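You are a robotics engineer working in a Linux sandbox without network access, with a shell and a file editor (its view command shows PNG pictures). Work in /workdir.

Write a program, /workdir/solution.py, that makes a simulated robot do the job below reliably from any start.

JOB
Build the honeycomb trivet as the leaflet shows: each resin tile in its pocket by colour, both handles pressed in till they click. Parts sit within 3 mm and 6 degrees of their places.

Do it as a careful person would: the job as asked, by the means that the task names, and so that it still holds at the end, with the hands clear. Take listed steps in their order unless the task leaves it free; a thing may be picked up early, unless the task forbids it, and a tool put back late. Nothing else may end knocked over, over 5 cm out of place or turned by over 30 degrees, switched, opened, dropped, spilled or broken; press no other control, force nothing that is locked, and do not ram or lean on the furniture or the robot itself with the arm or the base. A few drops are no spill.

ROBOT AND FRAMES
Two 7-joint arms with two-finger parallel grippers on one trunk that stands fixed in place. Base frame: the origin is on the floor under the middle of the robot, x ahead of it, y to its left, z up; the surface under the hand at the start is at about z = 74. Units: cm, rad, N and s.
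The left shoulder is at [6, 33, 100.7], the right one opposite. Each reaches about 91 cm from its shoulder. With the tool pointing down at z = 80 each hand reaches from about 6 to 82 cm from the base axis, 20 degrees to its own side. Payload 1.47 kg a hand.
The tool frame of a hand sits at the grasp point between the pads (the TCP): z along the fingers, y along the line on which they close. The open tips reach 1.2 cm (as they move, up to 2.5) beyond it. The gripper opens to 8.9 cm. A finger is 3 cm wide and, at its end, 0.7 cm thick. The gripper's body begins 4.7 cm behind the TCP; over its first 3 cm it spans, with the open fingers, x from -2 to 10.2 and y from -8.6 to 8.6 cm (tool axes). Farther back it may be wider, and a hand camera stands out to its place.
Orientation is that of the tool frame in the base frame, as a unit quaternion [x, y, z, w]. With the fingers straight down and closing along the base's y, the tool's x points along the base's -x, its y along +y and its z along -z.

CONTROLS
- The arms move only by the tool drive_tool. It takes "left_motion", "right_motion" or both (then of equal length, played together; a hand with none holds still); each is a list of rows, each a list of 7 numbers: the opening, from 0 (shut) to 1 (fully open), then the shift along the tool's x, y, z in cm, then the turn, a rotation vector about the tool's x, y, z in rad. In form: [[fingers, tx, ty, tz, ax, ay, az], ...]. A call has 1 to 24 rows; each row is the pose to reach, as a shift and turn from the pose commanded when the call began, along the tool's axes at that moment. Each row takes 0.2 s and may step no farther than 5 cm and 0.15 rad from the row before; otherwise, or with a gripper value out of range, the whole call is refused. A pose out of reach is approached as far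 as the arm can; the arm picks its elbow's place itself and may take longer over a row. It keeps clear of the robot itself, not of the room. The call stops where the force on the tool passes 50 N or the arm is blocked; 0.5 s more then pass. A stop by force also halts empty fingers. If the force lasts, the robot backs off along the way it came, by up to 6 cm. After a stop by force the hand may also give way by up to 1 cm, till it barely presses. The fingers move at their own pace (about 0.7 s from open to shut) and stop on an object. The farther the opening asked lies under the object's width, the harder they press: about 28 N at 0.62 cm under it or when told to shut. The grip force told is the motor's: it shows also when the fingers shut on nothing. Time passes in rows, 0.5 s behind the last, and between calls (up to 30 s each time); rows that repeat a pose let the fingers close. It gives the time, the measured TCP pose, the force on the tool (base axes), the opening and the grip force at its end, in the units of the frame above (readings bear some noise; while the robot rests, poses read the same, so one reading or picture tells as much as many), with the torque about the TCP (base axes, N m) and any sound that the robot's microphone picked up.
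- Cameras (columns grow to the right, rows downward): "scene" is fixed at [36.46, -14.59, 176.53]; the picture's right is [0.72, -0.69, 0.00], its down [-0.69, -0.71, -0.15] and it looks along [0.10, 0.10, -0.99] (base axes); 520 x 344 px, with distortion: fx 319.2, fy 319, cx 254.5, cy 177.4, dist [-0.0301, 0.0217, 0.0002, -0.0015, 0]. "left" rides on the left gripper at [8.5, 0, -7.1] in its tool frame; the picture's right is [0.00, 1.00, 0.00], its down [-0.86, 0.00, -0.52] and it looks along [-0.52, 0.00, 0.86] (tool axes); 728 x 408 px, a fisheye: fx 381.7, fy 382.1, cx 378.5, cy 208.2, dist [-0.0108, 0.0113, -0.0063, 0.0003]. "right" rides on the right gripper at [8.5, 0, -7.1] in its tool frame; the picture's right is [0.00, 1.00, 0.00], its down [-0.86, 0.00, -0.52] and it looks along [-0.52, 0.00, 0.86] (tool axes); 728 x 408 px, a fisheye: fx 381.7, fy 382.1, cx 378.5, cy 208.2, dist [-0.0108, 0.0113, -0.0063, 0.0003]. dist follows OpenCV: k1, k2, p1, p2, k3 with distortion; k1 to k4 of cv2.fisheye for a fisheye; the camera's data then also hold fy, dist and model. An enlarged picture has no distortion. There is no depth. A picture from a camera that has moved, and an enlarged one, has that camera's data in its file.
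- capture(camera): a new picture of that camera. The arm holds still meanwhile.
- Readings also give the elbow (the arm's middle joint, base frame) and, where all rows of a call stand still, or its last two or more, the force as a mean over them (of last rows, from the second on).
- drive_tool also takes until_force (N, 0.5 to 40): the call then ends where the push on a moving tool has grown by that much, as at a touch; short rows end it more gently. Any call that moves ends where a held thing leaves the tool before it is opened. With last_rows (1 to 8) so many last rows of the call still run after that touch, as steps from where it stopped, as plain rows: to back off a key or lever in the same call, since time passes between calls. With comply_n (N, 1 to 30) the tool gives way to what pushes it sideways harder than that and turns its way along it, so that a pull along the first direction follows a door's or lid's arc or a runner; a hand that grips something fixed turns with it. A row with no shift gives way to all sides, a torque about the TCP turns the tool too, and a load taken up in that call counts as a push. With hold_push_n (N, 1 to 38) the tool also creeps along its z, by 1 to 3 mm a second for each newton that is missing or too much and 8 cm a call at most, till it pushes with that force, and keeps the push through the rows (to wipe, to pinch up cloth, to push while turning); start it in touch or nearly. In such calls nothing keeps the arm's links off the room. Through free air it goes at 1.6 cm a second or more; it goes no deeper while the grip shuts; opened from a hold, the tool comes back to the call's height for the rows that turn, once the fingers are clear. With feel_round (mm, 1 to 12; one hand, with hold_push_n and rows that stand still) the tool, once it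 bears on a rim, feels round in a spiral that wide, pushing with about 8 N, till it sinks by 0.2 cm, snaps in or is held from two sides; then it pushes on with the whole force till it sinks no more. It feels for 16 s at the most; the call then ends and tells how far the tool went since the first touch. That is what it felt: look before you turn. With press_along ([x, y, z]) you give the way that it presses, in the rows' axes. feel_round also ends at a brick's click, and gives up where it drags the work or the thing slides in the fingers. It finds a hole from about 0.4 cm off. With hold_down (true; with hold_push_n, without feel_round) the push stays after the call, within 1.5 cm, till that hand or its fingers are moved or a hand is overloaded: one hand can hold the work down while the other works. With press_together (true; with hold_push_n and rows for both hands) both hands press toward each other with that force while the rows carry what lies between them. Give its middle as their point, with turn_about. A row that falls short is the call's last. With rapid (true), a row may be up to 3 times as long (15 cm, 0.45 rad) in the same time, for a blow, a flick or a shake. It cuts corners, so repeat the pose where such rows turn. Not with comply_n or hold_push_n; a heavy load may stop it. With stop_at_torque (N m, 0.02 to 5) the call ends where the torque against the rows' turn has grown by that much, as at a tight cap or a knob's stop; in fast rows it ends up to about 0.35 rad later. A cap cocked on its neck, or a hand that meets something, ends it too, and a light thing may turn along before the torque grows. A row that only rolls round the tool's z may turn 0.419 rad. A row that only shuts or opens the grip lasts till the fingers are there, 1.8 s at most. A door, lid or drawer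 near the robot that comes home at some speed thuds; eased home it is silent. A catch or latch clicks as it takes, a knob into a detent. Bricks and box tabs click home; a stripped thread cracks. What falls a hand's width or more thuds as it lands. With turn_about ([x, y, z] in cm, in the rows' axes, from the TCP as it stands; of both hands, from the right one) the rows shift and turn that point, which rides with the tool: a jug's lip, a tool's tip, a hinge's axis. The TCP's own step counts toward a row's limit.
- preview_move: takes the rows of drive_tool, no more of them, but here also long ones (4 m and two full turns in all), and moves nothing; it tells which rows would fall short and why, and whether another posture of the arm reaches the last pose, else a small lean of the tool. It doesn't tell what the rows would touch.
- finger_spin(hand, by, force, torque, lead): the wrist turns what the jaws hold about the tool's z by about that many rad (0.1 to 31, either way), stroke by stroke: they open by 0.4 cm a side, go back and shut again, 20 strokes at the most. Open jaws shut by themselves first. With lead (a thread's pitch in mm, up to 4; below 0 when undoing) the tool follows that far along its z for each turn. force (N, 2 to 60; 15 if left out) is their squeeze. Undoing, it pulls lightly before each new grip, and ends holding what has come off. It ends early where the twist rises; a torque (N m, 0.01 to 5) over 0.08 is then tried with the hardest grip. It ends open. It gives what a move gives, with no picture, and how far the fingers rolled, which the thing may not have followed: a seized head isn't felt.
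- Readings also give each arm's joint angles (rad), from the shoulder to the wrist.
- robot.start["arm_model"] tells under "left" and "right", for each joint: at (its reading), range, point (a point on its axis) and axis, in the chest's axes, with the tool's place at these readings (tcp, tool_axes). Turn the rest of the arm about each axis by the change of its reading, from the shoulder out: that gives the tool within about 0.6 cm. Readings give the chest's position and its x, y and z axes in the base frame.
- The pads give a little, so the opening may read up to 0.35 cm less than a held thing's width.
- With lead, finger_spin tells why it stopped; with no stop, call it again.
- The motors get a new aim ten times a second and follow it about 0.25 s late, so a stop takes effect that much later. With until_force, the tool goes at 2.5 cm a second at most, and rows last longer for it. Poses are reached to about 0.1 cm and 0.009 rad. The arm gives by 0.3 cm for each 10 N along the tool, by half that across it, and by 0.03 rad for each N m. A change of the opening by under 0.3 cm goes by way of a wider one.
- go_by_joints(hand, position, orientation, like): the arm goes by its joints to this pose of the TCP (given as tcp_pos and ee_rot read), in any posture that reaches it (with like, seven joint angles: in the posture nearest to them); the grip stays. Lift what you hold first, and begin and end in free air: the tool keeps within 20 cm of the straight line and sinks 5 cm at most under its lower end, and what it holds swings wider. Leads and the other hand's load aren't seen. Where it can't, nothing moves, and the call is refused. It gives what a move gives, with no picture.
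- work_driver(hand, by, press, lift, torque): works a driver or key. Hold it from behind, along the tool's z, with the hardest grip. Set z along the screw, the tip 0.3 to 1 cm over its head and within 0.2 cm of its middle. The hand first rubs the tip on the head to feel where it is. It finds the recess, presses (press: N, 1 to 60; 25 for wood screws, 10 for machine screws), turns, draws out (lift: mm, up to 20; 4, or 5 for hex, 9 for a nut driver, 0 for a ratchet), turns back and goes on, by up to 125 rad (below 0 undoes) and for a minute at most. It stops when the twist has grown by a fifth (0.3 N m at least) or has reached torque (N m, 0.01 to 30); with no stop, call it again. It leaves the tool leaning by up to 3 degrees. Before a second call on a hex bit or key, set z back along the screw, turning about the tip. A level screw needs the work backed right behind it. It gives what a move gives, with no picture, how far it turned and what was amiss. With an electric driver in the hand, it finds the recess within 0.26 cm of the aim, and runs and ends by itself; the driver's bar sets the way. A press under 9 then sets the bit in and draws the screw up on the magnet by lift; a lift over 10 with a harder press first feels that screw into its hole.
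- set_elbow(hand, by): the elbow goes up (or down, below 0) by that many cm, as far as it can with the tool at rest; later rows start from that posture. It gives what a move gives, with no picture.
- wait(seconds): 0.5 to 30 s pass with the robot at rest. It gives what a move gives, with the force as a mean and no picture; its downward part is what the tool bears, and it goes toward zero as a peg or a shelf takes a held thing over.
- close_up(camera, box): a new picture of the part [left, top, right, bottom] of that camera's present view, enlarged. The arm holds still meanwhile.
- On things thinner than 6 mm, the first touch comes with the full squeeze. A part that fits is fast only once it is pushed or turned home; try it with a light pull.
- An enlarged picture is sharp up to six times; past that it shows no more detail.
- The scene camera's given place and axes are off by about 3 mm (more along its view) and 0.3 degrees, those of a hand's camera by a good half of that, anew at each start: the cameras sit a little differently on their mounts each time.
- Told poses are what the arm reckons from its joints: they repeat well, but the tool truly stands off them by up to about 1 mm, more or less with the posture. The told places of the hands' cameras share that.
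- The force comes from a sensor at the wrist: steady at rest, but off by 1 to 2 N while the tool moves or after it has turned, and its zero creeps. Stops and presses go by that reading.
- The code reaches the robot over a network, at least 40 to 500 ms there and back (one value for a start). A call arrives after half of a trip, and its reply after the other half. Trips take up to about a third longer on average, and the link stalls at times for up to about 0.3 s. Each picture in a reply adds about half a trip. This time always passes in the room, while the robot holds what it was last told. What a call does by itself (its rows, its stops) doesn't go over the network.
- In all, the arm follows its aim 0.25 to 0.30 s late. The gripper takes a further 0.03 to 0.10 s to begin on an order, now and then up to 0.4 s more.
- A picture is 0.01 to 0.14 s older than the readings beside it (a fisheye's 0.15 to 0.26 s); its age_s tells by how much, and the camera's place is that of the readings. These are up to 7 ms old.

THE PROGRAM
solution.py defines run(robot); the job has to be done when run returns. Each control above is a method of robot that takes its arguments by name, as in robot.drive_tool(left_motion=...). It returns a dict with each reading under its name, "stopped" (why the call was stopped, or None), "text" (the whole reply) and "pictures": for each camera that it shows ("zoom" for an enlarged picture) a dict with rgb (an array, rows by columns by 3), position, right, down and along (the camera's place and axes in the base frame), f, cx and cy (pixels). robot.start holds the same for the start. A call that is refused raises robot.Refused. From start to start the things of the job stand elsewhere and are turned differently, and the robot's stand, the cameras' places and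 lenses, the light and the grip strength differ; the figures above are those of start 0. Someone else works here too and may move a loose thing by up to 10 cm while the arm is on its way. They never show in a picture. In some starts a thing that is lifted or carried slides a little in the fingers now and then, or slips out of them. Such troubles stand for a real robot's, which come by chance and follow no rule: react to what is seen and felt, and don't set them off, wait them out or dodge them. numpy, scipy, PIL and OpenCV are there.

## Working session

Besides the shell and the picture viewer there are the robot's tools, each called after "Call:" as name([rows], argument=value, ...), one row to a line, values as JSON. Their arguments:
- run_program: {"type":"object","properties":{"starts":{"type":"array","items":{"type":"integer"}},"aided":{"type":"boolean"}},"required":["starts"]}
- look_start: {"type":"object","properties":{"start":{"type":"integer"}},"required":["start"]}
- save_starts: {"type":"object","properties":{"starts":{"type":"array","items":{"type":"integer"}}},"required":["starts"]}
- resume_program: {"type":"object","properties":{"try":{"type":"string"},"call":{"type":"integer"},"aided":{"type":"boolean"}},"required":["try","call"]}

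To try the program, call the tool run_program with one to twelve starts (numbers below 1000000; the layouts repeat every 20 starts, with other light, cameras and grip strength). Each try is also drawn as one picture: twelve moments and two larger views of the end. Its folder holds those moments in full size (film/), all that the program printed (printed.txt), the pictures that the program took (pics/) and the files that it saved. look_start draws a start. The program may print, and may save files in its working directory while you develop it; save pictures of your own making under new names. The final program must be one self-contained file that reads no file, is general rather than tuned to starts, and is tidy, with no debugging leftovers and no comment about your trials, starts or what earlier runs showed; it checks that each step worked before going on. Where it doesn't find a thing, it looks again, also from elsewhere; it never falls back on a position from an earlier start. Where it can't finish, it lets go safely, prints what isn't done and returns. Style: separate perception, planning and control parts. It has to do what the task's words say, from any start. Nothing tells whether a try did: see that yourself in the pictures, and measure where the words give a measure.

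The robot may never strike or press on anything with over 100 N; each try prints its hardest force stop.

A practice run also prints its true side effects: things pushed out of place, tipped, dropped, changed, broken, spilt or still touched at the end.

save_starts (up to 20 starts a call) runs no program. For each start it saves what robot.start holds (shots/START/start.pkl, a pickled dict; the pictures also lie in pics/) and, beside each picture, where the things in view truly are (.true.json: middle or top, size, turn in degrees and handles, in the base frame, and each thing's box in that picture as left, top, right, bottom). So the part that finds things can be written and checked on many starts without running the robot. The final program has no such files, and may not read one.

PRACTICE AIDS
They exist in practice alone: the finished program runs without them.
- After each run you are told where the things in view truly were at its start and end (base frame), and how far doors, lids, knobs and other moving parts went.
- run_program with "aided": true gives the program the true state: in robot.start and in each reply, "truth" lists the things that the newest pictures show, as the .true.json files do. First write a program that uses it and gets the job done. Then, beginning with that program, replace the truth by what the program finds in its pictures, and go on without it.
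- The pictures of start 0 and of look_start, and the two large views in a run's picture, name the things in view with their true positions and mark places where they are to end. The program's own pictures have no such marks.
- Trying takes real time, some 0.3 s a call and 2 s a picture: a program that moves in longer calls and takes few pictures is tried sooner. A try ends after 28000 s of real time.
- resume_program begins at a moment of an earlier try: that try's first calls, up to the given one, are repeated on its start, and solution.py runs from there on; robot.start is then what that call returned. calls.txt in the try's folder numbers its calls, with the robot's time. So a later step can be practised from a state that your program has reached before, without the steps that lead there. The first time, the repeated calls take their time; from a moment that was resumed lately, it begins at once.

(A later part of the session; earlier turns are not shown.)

```bash
cd /workdir; cat src/a_head.py src/b_shapes.py src/c_view.py
```

```text
"""Builds the honeycomb trivet: seven resin tiles by colour, then two handles.

The file has five parts: geometry, perception, planning, control and the job.
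Lengths are in cm, angles in rad, forces in N; poses are 4 x 4 matrices.
"""
import copy
import itertools
import math
from contextlib import contextmanager
from dataclasses import dataclass
from functools import cached_property, lru_cache

import cv2
import numpy as np
from scipy import ndimage
from scipy.optimize import least_squares
from scipy.spatial import ConvexHull
from scipy.spatial.transform import Rotation

# =============================================================================
# Geometry
# =============================================================================

TABLE_Z = 74.0
UP = np.array([0.0, 0.0, 1.0])
TOOL_DOWN = np.diag([-1.0, 1.0, -1.0])
SIXTH = math.pi / 3


def turn(x=0.0, y=0.0, z=0.0):
    """Rotation matrix of a rotation vector."""
    return cv2.Rodrigues(np.array([x, y, z], float))[0]


def rotvec(matrix):
    return Rotation.from_matrix(matrix).as_rotvec()


def pose(position=(0, 0, 0), rotation=None):
    result = np.eye(4)
    result[:3, 3] = position
    if rotation is not None:
        result[:3, :3] = rotation
    return result


def inverse(frame):
    return pose(-frame[:3, :3].T @ frame[:3, 3], frame[:3, :3].T)


def transform(frame, points):
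    return np.asarray(points, float) @ frame[:3, :3].T + frame[:3, 3]


def shifted(frame, offset):
    """The pose moved by an offset in base axes."""
    return pose(frame[:3, 3] + offset, frame[:3, :3])


def nudged(frame, step):
    """The pose moved by a shift and a rotation vector in its own axes."""
    return frame @ pose(step[:3], turn(*step[3:]))


def difference(start, end):
    """The step that nudges one pose onto another."""
    relative = inverse(start) @ end
    return np.r_[relative[:3, 3], rotvec(relative[:3, :3])]


def distance(first, second):
    return float(np.linalg.norm(first[:3, 3] - second[:3, 3]))


def tilt(frame):
    """Angle between a pose's z axis and the vertical."""
    return math.acos(np.clip(frame[2, 2], -1, 1))


def heading(frame):
    """Direction of a pose's x axis, seen from above."""
    return math.atan2(frame[1, 0], frame[0, 0])


def unit(vectors):
    return vectors / (np.linalg.norm(vectors, axis=-1, keepdims=True) + 1e-12)


def wrap(angle, period=2 * math.pi):
    return (angle + period / 2) % period - period / 2


def tool_rotation(yaw, lean=0.0):
    """Fingers down. At yaw 0 the camera faces the robot; a lean swings the tips to it."""
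    return turn(z=yaw) @ TOOL_DOWN @ turn(y=lean)


def swing_and_yaw(rotation):
    """Splits a tool rotation into a yaw and the swing of its z off the vertical."""
    axis = np.cross(-UP, rotation[:, 2])
    swing = unit(axis) * math.atan2(np.linalg.norm(axis), -rotation[2, 2])
    upright = turn(*-swing) @ rotation @ TOOL_DOWN
    return swing, math.atan2(upright[1, 0], upright[0, 0])


# ---- Shapes of the kit and of the hand --------------------------------------

def ring(radius, count, z=0.0, centre=(0.0, 0.0), phase=0.0):
    angles = phase + np.arange(count) * 2 * math.pi / count
    return np.c_[centre[0] + radius * np.cos(angles), centre[1] + radius * np.sin(angles),
                 np.full(count, z)]


def hexagon(across, z=0.0, centre=(0.0, 0.0)):
    """Hexagon with a flat facing the x axis."""
    return ring(across / math.sqrt(3), 6, z, centre, SIXTH / 2)


def box(xs, ys, zs):
    return np.array(list(itertools.product(xs, ys, zs)), float)


def lattice(corners, spacing):
    """Points all over the faces of an axis-aligned box."""
    low, high = corners.min(0), corners.max(0)
    points = box(*(np.linspace(a, b, math.ceil((b - a) / spacing) + 1) for a, b in zip(low, high)))
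    return points[((points == low) | (points == high)).any(1)]


def rounded_box(low, high, radius):
    ball = np.vstack([ring(radius * math.cos(a), 16, radius * math.sin(a))
                      for a in np.linspace(-math.pi / 2, math.pi / 2, 9)])
    core = box(*zip(np.add(low, radius), np.subtract(high, radius)))
    outward = np.sign(core - core.mean(0))
    return np.vstack([c + ball[(ball * o > -1e-6).all(1)] for c, o in zip(core, outward)])


@dataclass
class Model:
    """A part as convex pieces, whose outlines are matched to edges in pictures."""
    pieces: list
    blocks: list                # coarser pieces, for keeping clear of it
    spacing: float              # between the samples along an outline
    merged: bool = False        # only the outline of the union counts
    recesses: int = 0           # so many of the first pieces are darker inside
    crest: tuple = (1, 1, 1)    # scales the first piece, a bevel's foot, onto the bevel's crest


# Base: origin in the middle of its top face, x along its length.
BASE_HALF = (12.5, 8.74)
BASE_HEIGHT = 2.6
POCKET_PITCH, POCKET_ACROSS, POCKET_DEPTH = 5.5, 4.98, 0.7
HOLE_X, HOLE_RADIUS = 10.7, 0.44
# Tile: origin in the middle of its top face.
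TILE_ACROSS, TILE_HEIGHT, TILE_BEVEL = 4.8, 2.0, 0.15
# Handle: origin in the middle of the top of its bar, x along the bar.
BAR_LENGTH, BAR_WIDTH, BAR_HEIGHT = 10.0, 1.6, 1.4
LEG_X, LEG_RADIUS, LEG_END = 3.4, 0.7, 3.2
PEG_RADIUS, PEG_END = 0.4, 3.8

# The leaflet, in the order of its steps. From above it shows three rows of tiles:
# orange and blue; green, yellow and red; black and purple.
COLOURS = ("yellow", "orange", "blue", "red", "purple", "black", "green")
POCKETS = dict(zip(COLOURS, [(0.0, 0.0)] + [
    (POCKET_PITCH * math.cos(k * SIXTH), POCKET_PITCH * math.sin(k * SIXTH))
    for k in (2, 1, 0, -1, -2, -3)]))
TILE_SEATS = {colour: pose((*xy, TILE_HEIGHT - POCKET_DEPTH)) for colour, xy in POCKETS.items()}
HANDLE_SEATS = [pose((x, 0, LEG_END), turn(z=math.pi / 2)) for x in (-HOLE_X, HOLE_X)]

TILE_TOP = hexagon(TILE_ACROSS, -TILE_BEVEL)
TILE_BODY = np.vstack([hexagon(TILE_ACROSS - 2 * TILE_BEVEL), TILE_TOP,
                       hexagon(TILE_ACROSS, TILE_BEVEL - TILE_HEIGHT)])
TILE_BLOCK = np.vstack([hexagon(TILE_ACROSS), hexagon(TILE_ACROSS, -TILE_HEIGHT)])
TILE_CREST = (1 - 2 * TILE_BEVEL / TILE_ACROSS,) * 2 + (0,)
TILE = Model([TILE_TOP, TILE_BODY], [TILE_BLOCK], 0.3, crest=TILE_CREST)
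SEATED_TILE = Model([TILE_TOP], [TILE_BLOCK], 0.3, crest=TILE_CREST)
BAR = rounded_box((-BAR_LENGTH / 2, -BAR_WIDTH / 2, -BAR_HEIGHT),
                  (BAR_LENGTH / 2, BAR_WIDTH / 2, 0), 0.3)
HANDLE_BLOCKS = [box(*zip(BAR.min(0), BAR.max(0)))] + [
    np.vstack([ring(radius, 8, -z, (x, 0)) for radius, z in (
        (LEG_RADIUS, BAR_HEIGHT), (LEG_RADIUS, LEG_END), (PEG_RADIUS, PEG_END))])
    for x in (-LEG_X, LEG_X)]
HANDLE = Model([BAR] + [
    np.vstack([ring(radius, 20, -z, (x, 0)) for z in ends]) for x in (-LEG_X, LEG_X)
    for radius, ends in ((LEG_RADIUS, (BAR_HEIGHT, LEG_END)), (PEG_RADIUS, (LEG_END, PEG_END - 0.1)))
], HANDLE_BLOCKS, 0.25, merged=True)
BASE_TOP = box((-BASE_HALF[0], BASE_HALF[0]), (-BASE_HALF[1], BASE_HALF[1]), (0,))
BASE = Model([hexagon(POCKET_ACROSS, 0, xy) for xy in POCKETS.values()]
             + [ring(HOLE_RADIUS, 24, 0, (x, y)) for x in (-HOLE_X, HOLE_X) for y in (-LEG_X, LEG_X)]
             + [BASE_TOP], [np.vstack([BASE_TOP, BASE_TOP - UP * BASE_HEIGHT])], 0.4, recesses=11)

FULL_OPENING = 8.87
FINGER_HALF = 1.55


def tip_reach(opening):
    """How far the finger tips stand beyond the TCP; they swing back as they open."""
    return float(np.interp(opening, (0, 1.6, 3.6, 4.8, 5.5, 7.0, 8.87),
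                           (2.5, 2.45, 2.32, 2.17, 2.06, 1.75, 1.18)))


def finger_boxes(opening):
    """Pad, backing and knuckle of both fingers, in the tool frame."""
    inner, tip = opening / 2, tip_reach(opening)
    one = [box((-FINGER_HALF, FINGER_HALF), (inner, inner + 0.7), (tip - 4.0, tip)),
           box((-0.8, 0.8), (inner, inner + 1.3), (tip - 4.2, tip - 0.85)),
           box((-1.3, 1.3), (inner, inner + 1.9), (tip - 5.8, tip - 4.0))]
    return one + [piece * (1, -1, 1) for piece in one]


def body_boxes(opening):
    """Linkages, housing and camera of a hand, in the tool frame."""
    tip = tip_reach(opening)
    outer = float(np.interp(opening, (0, 5.5, FULL_OPENING), (5.4, 7.5, 8.6)))
    middle = (outer + opening / 2 + 1.9) / 2
    links = [box((-1.2, 1.2), (opening / 2, middle), (tip - 7.0, tip - 4.6)),
             box((-1.0, 1.0), (middle, outer), (tip - 10.0, tip - 5.7))]
    return links + [piece * (1, -1, 1) for piece in links] + [
        box((-2.8, 2.8), (-5.1, 5.1), (-9.0, -4.7)), box((-3.8, 3.8), (-5.1, 5.1), (-20.0, -9.0)),
        box((-5.3, -2.8), (-1.8, 1.8), (-12.2, -8.0)), box((7.8, 11.4), (-1.8, 1.8), (-10.2, -6.4))]


# =============================================================================
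# Perception
# =============================================================================

EDGE_BINS = 12


class View:
    """One picture, its camera, and the parts of it that the robot's own hand hides."""

    def __init__(self, picture, hand=(), correction=np.eye(4), cast=(0.0, 0.0)):
        self.rgb = np.asarray(picture["rgb"], np.uint8)
        self.size, self.cast = np.array(self.rgb.shape[1::-1]), cast
        axes = np.array([picture["right"], picture["down"], picture["along"]], float).T
        self.told = pose(picture["position"], Rotation.from_matrix(axes).as_matrix())
        self.frame = self.told @ correction
        self.focal = np.array([picture["f"], picture.get("fy", picture["f"])], float)
        self.centre = np.array([picture["cx"], picture["cy"]], float)
        self.fisheye = picture["dist"] if picture.get("model") == "fisheye" else None
        self.hidden = self.silhouette(hand, 0.3)

    def project(self, points):
        local = (np.asarray(points, float) - self.frame[:3, 3]) @ self.frame[:3, :3]
        return project(local, self.focal, self.centre, self.fisheye)

    def scale(self, point):
        """Pixels per cm round a point."""
        ray = point - self.frame[:3, 3]
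        depth = ray @ self.frame[:3, 2] if self.fisheye is None else np.linalg.norm(ray)
        return self.focal[0] / max(depth, 3.0)

    def silhouette(self, pieces, margin):
        """Mask of convex pieces, grown by a margin in cm."""
        mask = np.zeros(self.rgb.shape[:2], np.uint8)
        for piece in pieces:
            hull = cv2.convexHull(np.clip(self.project(piece), -2e4, 2e4).round().astype(np.int32))
            width = int(np.clip(2 * margin * self.scale(piece.mean(0)), 1, 200))
            cv2.fillConvexPoly(mask, hull, 1)
            cv2.polylines(mask, [hull], True, 1, width)
        return mask > 0

    def covered(self, pieces, margin=0.2):
        """This view with further things standing in the way."""
        other = copy.copy(self)
        other.hidden = self.hidden | self.silhouette(pieces, margin)
        return other

    def shows(self, pixels, border=4):
        inside = ((pixels > border) & (pixels < self.size - 1 - border)).all(-1)
        index = np.clip(pixels, 0, self.size - 1).round().astype(int)
        return inside & ~self.hidden[index[..., 1], index[..., 0]]

    @cached_property
    def smooth(self):
        return cv2.GaussianBlur(self.rgb.astype(np.float32), (0, 0), 1.0)

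    @cached_property
    def tones(self):
        """Logarithmic colours, in which contrast doesn't depend on the light."""
        return np.log(self.smooth + 20)

    @cached_property
    def features(self):
        """Red and blue against green, less the camera's cast, and relative brightness."""
        logs = np.log(self.smooth + 4)
        light = logs.max(2)
        return np.dstack([logs[..., ::2] - logs[..., 1:2] - self.cast,
                          light - np.percentile(light[::4, ::4], 70)]).astype(np.float32)

    @cached_property
    def edge_distances(self):
        """For each direction, the distance in pixels to the nearest edge that faces it."""
        dx, dy = (cv2.Sobel(self.tones, cv2.CV_32F, *order) / 8 for order in ((1, 0), (0, 1)))
        xx, yy, xy = (cv2.GaussianBlur((a * b).sum(2), (0, 0), 1.0)
                      for a, b in ((dx, dx), (dy, dy), (dx, dy)))
        angle = 0.5 * np.arctan2(2 * xy, xx - yy)
        strength = np.sqrt(np.hypot(xx - yy, 2 * xy))
        floor = max(0.014, 2.5 * float(np.median(strength[::4, ::4])))
        edges = cv2.Canny(*((1e4 * strength * part(angle)).astype(np.int16)
                            for part in (np.cos, np.sin)), 1e4 * floor, 1.8e4 * floor,
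                          L2gradient=True) > 0
        edges &= ~self.hidden
        width = math.pi / EDGE_BINS
        return np.array([cv2.distanceTransform(
            (~(edges & (abs(wrap(angle - k * width, math.pi)) < width))).astype(np.uint8),
            cv2.DIST_L2, 3) for k in range(EDGE_BINS)]).clip(0, 255).astype(np.uint8)


def project(local, focal, centre, fisheye=None):
    """Pixels of points given in a camera's frame."""
    flat = local[..., :2] / np.maximum(local[..., 2:], 0.05)
    if fisheye is not None:
        radius = np.linalg.norm(flat, axis=-1, keepdims=True) + 1e-9
        angle = np.arctan(radius)
        flat = flat * angle * np.polyval([*fisheye[::-1], 1.0], angle ** 2) / radius
    return flat * focal + centre


def sample(image, pixels):
    """Interpolated values of a picture at a two-dimensional array of pixels."""
    return cv2.remap(image, pixels.astype(np.float32), None, cv2.INTER_LINEAR,
                     borderMode=cv2.BORDER_REPLICATE)


# ---- Fitting a model's outline to edges --------------------------------------

def outline(model, frame, view):
    """Visible outline samples: model points, outward normals in the picture, piece numbers."""
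    scale = view.scale(frame[:3, 3])
    hulls, found = [], []
    for number, piece in enumerate(model.pieces):
        pixels = view.project(transform(frame, piece))
        order = cv2.convexHull(pixels.astype(np.float32), returnPoints=False)[:, 0]
        corners, points = pixels[order], piece[order]
        sides = np.roll(corners, -1, 0) - corners
        lengths = np.minimum(np.linalg.norm(sides, axis=1), 4000) + 1e-9
        normals = unit(np.c_[sides[:, 1], -sides[:, 0]])
        ends = np.cumsum(lengths)
        along = np.arange(0.5 * model.spacing * scale, ends[-1], model.spacing * scale)
        side = np.searchsorted(ends, along)
        share = 1 - (ends[side] - along) / lengths[side]
        spans = np.roll(points, -1, 0) - points
        found.append((points[side] + spans[side] * share[:, None], normals[side],
                      np.full(len(side), number)))
        hulls.append((normals, (normals * corners).sum(1)))
    points, normals, numbers = (np.concatenate(part) for part in zip(*found))
    pixels = view.project(transform(frame, points))
    keep = view.shows(pixels)
    if model.merged:
        for number, (outward, offsets) in enumerate(hulls):
            keep &= (numbers == number) | ((pixels @ outward.T - offsets).max(1) > 0.06 * scale)
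    return points[keep], normals[keep], numbers[keep]


@dataclass
class Matches:
    """Outline samples of one view and the edge pixels that were found for them."""
    view: View
    points: np.ndarray
    normals: np.ndarray
    edges: np.ndarray
    weights: np.ndarray

    def errors(self, frame):
        return ((self.view.project(transform(frame, self.points)) - self.edges)
                * self.normals).sum(1)


def match_edges(model, frame, view, reach):
    """Looks across the model's outline, up to reach cm, for the likeliest edge."""
    points, normals, numbers = outline(model, frame, view)
    if not len(points):
        return Matches(view, points, normals, np.zeros((0, 2)), np.zeros(0))
    pixels = view.project(transform(frame, points))
    span = max(3, math.ceil(reach * view.scale(frame[:3, 3])))
    offsets = np.arange(-span - 2, span + 3)
    lines = pixels[:, None] + offsets[:, None] * normals[:, None]
    tangents = (normals[:, ::-1] * (1, -1))[:, None]
    profiles = np.mean([sample(view.smooth, lines + k * tangents) for k in (-3, -1, 1, 3)], 0)
    slopes = (profiles[:, 2:] - profiles[:, :-2]) / (2 * profiles.mean(1, keepdims=True) + 40)
    strength = np.linalg.norm(slopes, axis=2)
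    strength[(numbers < model.recesses)[:, None] & (slopes.sum(2) < 0)] = 0
    before, middle, after = strength[:, :-2], strength[:, 1:-1], strength[:, 2:]
    peaks = (middle >= before) & (middle > after) & view.shows(lines[:, 2:-2], 1)
    merit = peaks * np.sqrt(middle) * np.exp(-0.7 * (offsets[2:-2] / span) ** 2)
    best = np.arange(len(points)), merit.argmax(1)
    fraction = 0.5 * (before - after)[best] / ((before - 2 * middle + after)[best] - 1e-9)
    shift = offsets[2:-2][best[1]] + np.clip(fraction, -0.5, 0.5)
    weights = peaks[best] * np.clip((middle[best] - 0.008) / 0.02, 0, 1)
    crests = np.where(numbers[:, None] == 0, points * model.crest, points)
    to_crest = ((view.project(transform(frame, crests)) - pixels) * normals).sum(1)
    points = np.where((abs(shift - to_crest) < abs(shift))[:, None], crests, points)
    return Matches(view, points, normals, pixels + shift[:, None] * normals, weights)


def robust_step(errors, weights, softness, prior, count):
    """One Gauss-Newton step on pixel errors with Cauchy weights and on plain prior errors."""
    steps = np.vstack([np.zeros(count), 1e-4 * np.eye(count)])
    values = np.array([np.r_[errors(step), prior(step)] for step in steps])
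    slopes = (values[1:] - values[0]) / 1e-4
    trust = np.ones(values.shape[1])
    trust[:len(weights)] = weights / (1 + (values[0, :len(weights)] / softness) ** 2) / softness ** 2
    return -np.linalg.solve((slopes * trust) @ slopes.T + 1e-6 * np.eye(count),
                            (slopes * trust) @ values[0])


@dataclass
class Fit:
    frame: np.ndarray
    support: float      # share of the visible outline that lies on edges
    length: float       # of the visible outline


def fit(model, frame, views, spread, reaches=(0.5, 0.35, 0.25, 0.15, 0.1, 0.1)):
    """Refines a pose; spread says how far it may plausibly move along and about its axes."""
    guess = frame
    for reach in reaches:
        matches = [match_edges(model, frame, view, reach) for view in views]
        weights = np.concatenate([m.weights for m in matches])
        scales = np.concatenate([np.full(len(m.weights), m.view.scale(frame[:3, 3]))
                                 for m in matches])
        for _ in range(2):
            frame = nudged(frame, robust_step(
                lambda step: np.concatenate([m.errors(nudged(frame, step)) for m in matches]),
                weights / 4, np.maximum(0.2 * reach * scales, 0.6),
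                lambda step: difference(guess, nudged(frame, step)) / spread, 6))
    errors = np.concatenate([m.errors(frame) for m in matches])
    close = weights * (abs(errors) < np.maximum(0.04 * scales, 1.0))
    return Fit(frame, float(close.sum() / max(len(close), 10)), len(close) * model.spacing)
```

```bash
cd /workdir; cat src/d_find.py
```

```text
# ---- Colours -----------------------------------------------------------------

# Shades of each paint: hue and its tolerance in degrees, range of saturation, range of
# brightness. A second shade is the same paint paled by the lamp's glare.
ANY = (-9, 9)
PAINTS = {
    "red": [(-5, 11, (0.5, 9), ANY), (-4, 11, (0.22, 9), (0.15, 9))],
    "orange": [(-48, 11, (0.7, 9), ANY), (-36, 11, (0.44, 9), (0.15, 9)), (-29, 11, (0.25, 9), (0.22, 9))],
    "yellow": [(-78, 9, (0.52, 9), ANY), (-78, 8, (0.28, 9), (0.2, 9))],
    "green": [(-143, 12, (0.5, 9), ANY), (-137, 10, (0.13, 9), (-0.1, 9))],
    "blue": [(127, 11, (0.35, 9), ANY), (118, 16, (0.15, 9), (0.1, 9))],
    "purple": [(60, 15, (0.16, 9), ANY)],
    "black": [(0, 360, (-9, 0.12), (-9, -0.5))],
    "walnut": [(-30, 14, (0.14, 0.56), (-9, -0.03))],
    "wood": [(-57, 13, (0.14, 0.6), (-0.8, 9))],
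    "laundry": [(155, 32, (0.08, 9), (-9, -0.25)), (140, 15, (0.25, 9), ANY), (23, 15, (0.15, 9), ANY)],
}


def colour_cast(view):
    """The tint that a camera gives to the grey table top."""
    features = view.features[::4, ::4][~view.hidden[::4, ::4]]
    tints, cast = features[features[:, 2] > -0.5, :2] + view.cast, np.zeros(2)
    for share in (50, 35, 25):
        gaps = np.linalg.norm(tints - cast, axis=1)
        cast = np.median(tints[gaps <= np.percentile(gaps, share)], 0)
    return cast


def likeness(features, paint):
    """From 0 to 1, how well pixel features agree with a paint."""
    def within(value, low, high, soft):
        return np.clip(np.minimum(value - low, high - value) / soft + 0.5, 0, 1)

    red, blue, light = np.moveaxis(features, -1, 0)
    angle, saturation = np.degrees(np.arctan2(blue, red)), np.hypot(red, blue)
    return np.max([within(wrap(angle - hue, 360), -tolerance, tolerance, 5)
                   * within(saturation, *saturations, 0.06) * within(light, *lights, 0.2)
                   for hue, tolerance, saturations, lights in PAINTS[paint]], 0).astype(np.float32)


@dataclass
class Part:
    """A loose part: its model, its paint, and spots on it that show that paint."""
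    name: str
    model: Model
    paint: str
    spots: np.ndarray

    @property
    def is_tile(self):
        return self.model is TILE

    def solid(self, frame):
        return [transform(frame, piece) for piece in self.model.blocks]

    def lowest(self, frame):
        return np.vstack(self.solid(frame))[:, 2].min()

    def likenesses(self, frame):
        """The poses that are the same as this one by the part's symmetry."""
        count = 6 if self.is_tile else 2
        return [nudged(frame, (0, 0, 0, 0, 0, 2 * math.pi * k / count)) for k in range(count)]

    def lies_on_side(self, frame):
        return not self.is_tile and 0.7 < tilt(frame) < 2.4

    def is_upended(self, frame):
        """A tile on its edge, or a handle with its pegs in the air."""
        return tilt(frame) > (1.0 if self.is_tile else 2.4)

    def paint_shares(self, frame, views):
        """For each view that shows the part, how much of it has the right colour."""
        shares = []
        for view in views:
            pixels = view.project(transform(frame, self.spots))
            shown = view.shows(pixels)
            if shown.sum() >= 3:
                shares.append(likeness(sample(view.features, pixels[None, shown]), self.paint).mean())
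        return shares or [0.0]


TILES = {colour: Part(f"{colour} tile", TILE, colour, np.vstack([ring(1.8, 12), ring(0.8, 4)]))
         for colour in COLOURS}
WALNUT = Part("handle", HANDLE, "walnut", box(np.linspace(-4.5, 4.5, 13), (0,), (-BAR_HEIGHT / 2,)))


# ---- Rough places from pictures of the whole table ---------------------------

class Grid:
    """A level raster over the table; rows run along x, columns along y."""

    def __init__(self, xs, ys, cell):
        self.origin, self.cell = np.array([xs[0], ys[0]], float), cell
        self.xy = np.stack(np.meshgrid(np.arange(*xs, cell), np.arange(*ys, cell), indexing="ij"), -1)
        self.shape = self.xy.shape[:2]

    def pixels(self, view, z):
        return view.project(np.dstack([self.xy, np.full(self.shape, z)]))

    def cells(self, points):
        index = ((points[..., :2] - self.origin) / self.cell).round().astype(int)
        index = np.clip(index, 0, np.array(self.shape) - 1)
        return index[..., 0], index[..., 1]

    def blend(self, views, images, z):
        """The images laid onto the plane at height z and averaged; steep views count more."""
        total, weight = np.zeros(self.shape), np.zeros(self.shape)
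        for view, image in zip(views, images):
            pixels = self.pixels(view, z)
            slant = ((self.xy - view.frame[:2, 3]) ** 2).sum(2) / (view.frame[2, 3] - z) ** 2
            share = view.shows(pixels) / (1 + slant) ** 2
            total += share * sample(image, pixels)
            weight += share
        return (total / (weight + 0.02)).astype(np.float32)

    def stamp(self, radius, yaw=0.0):
        """Coordinates, in a turned frame, of a square kernel's cells."""
        steps = np.arange(-round(radius / self.cell), round(radius / self.cell) + 1) * self.cell
        x, y = np.meshgrid(steps, steps, indexing="ij")
        return x * math.cos(yaw) + y * math.sin(yaw), y * math.cos(yaw) - x * math.sin(yaw)


TABLE = Grid((20, 96), (-62, 66), 0.25)
BASKET_HEIGHT = 10.0
LEVEL = (1, 1, 0.05, 3e-4, 3e-4, 0.1)     # spread of a pose that lies flat on the table
STEADY = (0.3, 0.3, 0.15, 1e-3, 1e-3, 0.03)    # and of one that was measured before


def mean_over(image, mask):
    return cv2.filter2D(image, -1, (mask / mask.sum()).astype(np.float32),
                        borderType=cv2.BORDER_CONSTANT)


def best_places(layers, count, apart):
    """The best-scoring poses among (score map, z, yaw) layers, with their scores."""
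    scores, heights, yaws = (np.full(TABLE.shape, -9.0) for _ in range(3))
    for score, z, yaw in layers:
        better = score > scores
        scores[better], heights[better], yaws[better] = score[better], z, yaw
    places = []
    for _ in range(count):
        cell = np.unravel_index(scores.argmax(), TABLE.shape)
        places.append((scores[cell], pose((*TABLE.xy[cell], heights[cell]), turn(z=yaws[cell]))))
        scores[np.linalg.norm(TABLE.xy - TABLE.xy[cell], axis=2) < apart] = -9
    return places


def tile_layers(part, views):
    images = [likeness(view.features, part.paint) for view in views]
    radius = np.hypot(*TABLE.stamp(5))
    for z in TABLE_Z + np.array([2.0, 2.9, 4.0, 5.5]):
        seen = TABLE.blend(views, images, z)
        yield mean_over(seen, radius < 2.4) - mean_over(seen, (radius > 3.3) & (radius < 4.5)), z, 0


def handle_layers(part, views):
    images = [likeness(view.features, part.paint) for view in views]
    for z in TABLE_Z + np.array([1.0, 1.9, 3.0, 4.2, 5.3]):
        seen = TABLE.blend(views, images, z)
        for yaw in np.arange(24) * math.pi / 24:
            x, y = TABLE.stamp(7, yaw)
            halves = [mean_over(seen, (abs(x - middle) < 2.4) & (abs(y) < 0.6)) for middle in (-2.4, 2.4)]
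            around = (abs(x) < 6.5) & (abs(y) < 2.6) & ((abs(x) > 5.4) | (abs(y) > 1.5))
            yield np.minimum(*halves) - mean_over(seen, around), z + BAR_HEIGHT / 2, yaw


def spot_part(part, views, base):
    """Rough poses of things with the part's colour and size; likely ones near the base first."""
    layers = tile_layers if part.is_tile else handle_layers
    places = [(score - 0.02 * max(distance(frame, base) - 40, 0), frame)
              for score, frame in best_places(layers(part, views), 8, 4.0)]
    return [frame for score, frame in sorted(places, key=lambda place: -place[0]) if score > 0.25]


def spot_base(views):
    """The base's pose: a wooden slab of its size with dark rims and holes."""
    z = TABLE_Z + BASE_HEIGHT
    wood = TABLE.blend(views, [likeness(view.features, "wood") for view in views], z)
    lines = TABLE.blend(views, [np.minimum(cv2.morphologyEx(
        view.tones[..., 1], cv2.MORPH_BLACKHAT, np.ones((13, 13))), 0.4) for view in views], z)

    def layers():
        for yaw in np.arange(72) * math.pi / 72:
            x, y = TABLE.stamp(16, yaw)
            pocket = np.min([np.max([abs((x - px) * math.cos(a) + (y - py) * math.sin(a))
                                     for a in (0, SIXTH, -SIXTH)], 0)
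                             for px, py in POCKETS.values()], 0)
            hole = np.hypot(abs(x) - HOLE_X, abs(y) - LEG_X)
            face = ((abs(x) < BASE_HALF[0] - 0.3) & (abs(y) < BASE_HALF[1] - 0.3)
                    & (pocket > 3) & (hole > 0.9))
            marks = mean_over(lines, abs(pocket - 2.35) < 0.2) + mean_over(lines, hole < 0.4)
            yield mean_over(wood, face) + 3 * marks - 6 * mean_over(lines, face), z, yaw

    fits = [fit(BASE, frame, views, LEVEL, (0.6, 0.5, 0.3, 0.3))
            for _, frame in best_places(layers(), 3, 3.0)]
    return max(fits, key=lambda found: found.support).frame


def basket_points(views):
    """Points over the laundry basket at its rim's height; it is too plain for stereo."""
    seen = TABLE.blend(views, [likeness(view.features, "laundry") for view in views], TABLE_Z)
    radius = np.hypot(*TABLE.stamp(4))
    area = cv2.morphologyEx((seen > 0.7).astype(np.uint8), cv2.MORPH_CLOSE,
                            (radius < 1.0).astype(np.uint8))
    area = cv2.morphologyEx(ndimage.binary_fill_holes(area).astype(np.uint8), cv2.MORPH_OPEN,
                            (radius < 3.5).astype(np.uint8))
    for contour in cv2.findContours(area, cv2.RETR_EXTERNAL, cv2.CHAIN_APPROX_SIMPLE)[0]:
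        cv2.fillConvexPoly(area, cv2.convexHull(contour), 1)
    return np.c_[TABLE.xy[area > 0], np.full((area > 0).sum(), TABLE_Z + BASKET_HEIGHT)]


def tall_things(views):
    """Points on what stands higher than the parts do: edges on which the views agree."""
    grid = Grid((24, 100), (-66, 70), 0.4)
    images = []
    for view in views:
        detail = cv2.GaussianBlur(view.tones, (0, 0), 1.5) - cv2.GaussianBlur(view.tones, (0, 0), 6)
        power = cv2.GaussianBlur((detail ** 2).sum(2), (0, 0), 6)
        images.append(detail / np.sqrt(power + 0.03 ** 2)[..., None])
    views = [copy.copy(view) for view in views]
    for view in views:
        view.hidden = ndimage.maximum_filter(view.hidden, 21)
    heights = TABLE_Z + np.r_[np.arange(0, 12, 0.4), np.arange(12, 20, 0.3)]
    scores = []
    for z in heights:
        total, power, count = np.zeros((*grid.shape, 3)), np.zeros(grid.shape), np.zeros(grid.shape)
        for view, image in zip(views, images):
            pixels = grid.pixels(view, z)
            shown = view.shows(pixels) & (np.linalg.norm(grid.xy - view.frame[:2, 3], axis=2) < 48)
            seen = sample(image, pixels) * shown[..., None]
            total, power, count = total + seen, power + (seen ** 2).sum(2), count + shown
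        shared = ((total ** 2).sum(2) - power) / np.maximum(count - 1, 2.5)
        scores.append(cv2.GaussianBlur(shared, (0, 0), 1.5)
                      / cv2.GaussianBlur(power + 0.1 * count + 0.1, (0, 0), 1.5))
    best = np.argmax(scores, 0)
    tall = (np.max(scores, 0) > 0.58) & (heights[best] > TABLE_Z + 5.8)
    labels, _ = ndimage.label(tall)
    tall &= np.bincount(labels.ravel())[labels] >= 25
    return np.c_[grid.xy[tall], heights[best][tall]]


def bare_spots(views):
    """Places with no edge round them, where a part can be put down; the handiest first."""
    edges = [(view.edge_distances.min(0) < 2).astype(np.float32) for view in views]
    rough = mean_over(TABLE.blend(views, edges, TABLE_Z), np.hypot(*TABLE.stamp(6)) < 6)
    spots = box(np.arange(36, 64, 2.0), np.arange(-36, 37, 2.0), (TABLE_Z + 1.0,))
    costs = 400 * rough[TABLE.cells(spots)] + np.hypot(spots[:, 0] - 42, spots[:, 1])
    return spots[costs.argsort()]


# ---- Exact poses from close pictures -----------------------------------------

def seed_poses(part, rough):
    """For each way in which a part may rest, poses of that kind above a rough place."""
    if part.is_tile:
        flat = [turn(z=yaw) for yaw in np.arange(6) * SIXTH / 6]
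        kinds = [flat, [turn(*axis) @ rotation for rotation in flat for axis in ring(0.28, 6)],
                 [turn(z=yaw) @ turn(y=math.pi / 2) for yaw in np.arange(16) * math.pi / 8]]
    else:
        kinds = [[turn(z=heading(rough) + yaw) @ turn(y=pitch) @ turn(x=roll)
                  for yaw in (-0.1, 0, 0.1) for pitch in (-0.3, -0.14, 0, 0.14, 0.3)]
                 for roll in np.arange(4) * math.pi / 2]
    middle = np.mean(part.model.blocks[0], 0)
    for rotations in kinds:
        frames = [pose(transform(rough, middle), rotation) @ pose(-middle) for rotation in rotations]
        yield [shifted(frame, UP * (TABLE_Z + height - part.lowest(frame)))
               for frame in frames for height in (0, 0.9, 1.8, 2.7, 3.8)]


def slide_seed(part, seed, views, paints, radius):
    """Slides a pose over the table to where edges and colour fit best: (score, pose)."""
    steps = np.arange(-radius, radius + 0.01, 0.2)
    shifts = box(steps, steps, (0,))
    on_edges, on_paint, count = np.zeros(len(shifts)), np.zeros(len(shifts)), 0
    for view, paint in zip(views, paints):
        points, normals, _ = (values[::2] for values in outline(part.model, seed, view))
        moves = view.project(seed[:3, 3] + shifts) - view.project(seed[:3, 3])
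        pixels = view.project(transform(seed, np.vstack([points, part.spots]))) + moves[:, None]
        columns, rows = np.moveaxis(np.clip(pixels + 0.5, 0, view.size - 1).astype(int), -1, 0)
        bins = (np.arctan2(normals[:, 1], normals[:, 0]) * EDGE_BINS / math.pi).round().astype(int)
        n = len(points)
        gaps = view.edge_distances[bins % EDGE_BINS, rows[:, :n], columns[:, :n]]
        on_edges += np.maximum(1 - gaps / (0.4 * view.scale(seed[:3, 3])), 0).sum(1)
        on_paint += paint[rows[:, n:], columns[:, n:]].mean(1) / len(views)
        count += n
    scores = on_edges / max(count, 20) + 0.5 * on_paint
    return scores.max(), shifted(seed, shifts[scores.argmax()])


def right_colour(part, frame, views):
    """Whether a tile at this pose has its paint, and no other's more so; a handle's shape tells."""
    if not part.is_tile:
        return True
    best = max(max(rival.paint_shares(frame, views)) for rival in TILES.values())
    return max(part.paint_shares(frame, views)) >= max(best, 0.2)


def locate_part(part, rough, views, radius=2.0):
    """The part's exact pose near a rough one, or None if it isn't there."""
    def merit(found):
        """Parts don't sink into the table, and seldom lie high above it or askew."""
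        height = part.lowest(found.frame) - TABLE_Z
        return (found.support - max(0.08 * (height - 1.3), 0.5 * (-0.3 - height), 0)
                - min(tilt(found.frame), 0.05))

    paints = [likeness(view.features, part.paint) for view in views]
    spread, fits = (1, 1, 1, 0.3, 0.3, 0.3), []
    for seeds in seed_poses(part, rough):
        slid = sorted((slide_seed(part, seed, views, paints, radius) for seed in seeds),
                      key=lambda seed: -seed[0])
        fits += [fit(part.model, frame, views, spread) for _, frame in slid[:5]]
        fits += [fit(part.model, frame, views, (1, 1, 1, 1e-3, 1e-3, 0.3))
                 for frame in [frame for _, frame in slid if tilt(frame) < 0.01][:2]]
    best = max(fits, key=merit)
    found = best.support > 0.55 and best.length > 12 and right_colour(part, best.frame, views)
    DEBUG(part.name, found, best.frame[:3, 3], tilt(best.frame), best.support, np.array(part.paint_shares(best.frame, views)))
    return best.frame if found else None


def calibrate(views, base):
    """From pictures of the base: how the camera really sits on its mount, and the base's pose."""
    free = (1, 1, 1, 0.05, 0.05, 0.1)
    fits = [fit(BASE, fit(BASE, base, [view], LEVEL).frame, [view], free, (0.15, 0.1, 0.08))
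            for view in views]
    if min(found.support for found in fits) < 0.5:
        return None
    seen = [inverse(view.frame) @ found.frame for view, found in zip(views, fits)]
    level = pose((*base[:2, 3], TABLE_Z + BASE_HEIGHT), turn(z=heading(base)))
    noise = (0.03, 0.03, 0.04, 0.002, 0.002, 0.001)
    spread = (0.2, 0.2, 0.25, 0.004, 0.004, 0.004, 9, 9, 0.03, 1e-4, 1e-4, 9)

    def errors(step):
        return np.concatenate([difference(nudged(level, step[6:]), nudged(view.told, step[:6]) @ it)
                               / noise for view, it in zip(views, seen)] + [step / spread])

    result = least_squares(errors, np.zeros(12), x_scale=spread)
    if abs(result.fun).max() > 8:
        return None
    return nudged(np.eye(4), result.x[:6]), nudged(level, result.x[6:])


def orient_base(views, base):
    """Settles which end of the base is which. Only the streaks of its grain tell them apart."""
    xs, ys = np.r_[-12:-8.4:0.25, 8.5:12.1:0.25], np.linspace(-8, 8, 161)
    points = transform(base, box(xs, ys, (0,)).reshape(len(xs), len(ys), 3))
    evidence = 0.0
    for view in views:
        pixels = view.project(points)
        shown = view.shows(pixels)
        slopes = np.diff(sample(view.features, pixels) @ (1, -1, 0), axis=1).clip(-0.03, 0.03)
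        evidence += (slopes * shown[:, 1:] * shown[:, :-1]).sum(0) @ np.cos(ys[1:] * math.pi / 2)
    return base if evidence < 0 else nudged(base, (0, 0, 0, 0, 0, math.pi))


def follow_base(base, views):
    """The base's pose near the one it had before, or None if it isn't there."""
    guess = pose((*base[:2, 3], TABLE_Z + BASE_HEIGHT), turn(z=heading(base)))
    best = fit(BASE, guess, views, STEADY)
    if best.support < 0.65:
        steps = itertools.product((-1.4, -0.7, 0, 0.7, 1.4), (-1.4, -0.7, 0, 0.7, 1.4), (-0.05, 0, 0.05))
        best = max((fit(BASE, nudged(guess, (x, y, 0, 0, 0, yaw)), views, STEADY)
                    for x, y, yaw in steps), key=lambda found: found.support)
    DEBUG(" base", difference(base, best.frame)[:3], best.support, round(best.length))
    return best.frame if best.support > 0.55 else None


def follow_part(part, guess, views, doubt):
    """The pose of a part that should still be at the guess, or None if it isn't."""
    found = fit(part.model, guess, views, doubt * np.array([0.2, 0.2, 0.1, 0.005, 0.005, 0.03]))
    DEBUG(" pre", difference(guess, found.frame), found.support, round(found.length))
    return found.frame if found.support > 0.5 else None


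def locate_held(part, guess, tool, views):
    """The pose of a part between the fingers, where it can only slide and pivot on the pads."""
    across = abs(tool[:3, 1] @ guess[:3, :3]) > 0.7
    best = fit(part.model, guess, views, np.r_[0.1, 0.1, 0.06, np.where(across, 0.005, 0.015)],
               (0.25, 0.15, 0.1, 0.1))
    if best.support < 0.85 or distance(best.frame, guess) > 0.25:
        spread = np.r_[np.where(across, 0.08, 0.3), np.where(across, 0.06, 0.015)]
        pads = nudged(tool, (0, 0, 1.8, 0, 0, 0))
        slides = [nudged(pads, (x, 0, z, 0, pitch, 0)) @ inverse(pads) @ guess for x, z, pitch
                  in itertools.product((-1.2, -0.6, 0, 0.6, 1.2), (0, 0.5), (-0.25, 0, 0.25))]
        best = max([best] + [fit(part.model, frame, views, spread) for frame in slides],
                   key=lambda found: found.support - 0.04 * distance(found.frame, guess))
    DEBUG(" held", difference(guess, best.frame), best.support, round(best.length))
    return best.frame if best.support > 0.5 and best.length > 3 else None


def looks_seated(part, goal, views):
    """Whether the outline of such a part shows at a seat."""
    found = fit(SEATED_TILE if part.is_tile else part.model, goal, views, STEADY, (0.2, 0.15, 0.1))
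    DEBUG("  at", part.name, difference(goal, found.frame), found.support) if found.support < 0.72 or distance(goal, found.frame) > 0.2 else 0
    return found.support > 0.5 and distance(found.frame, goal) < 0.3
```

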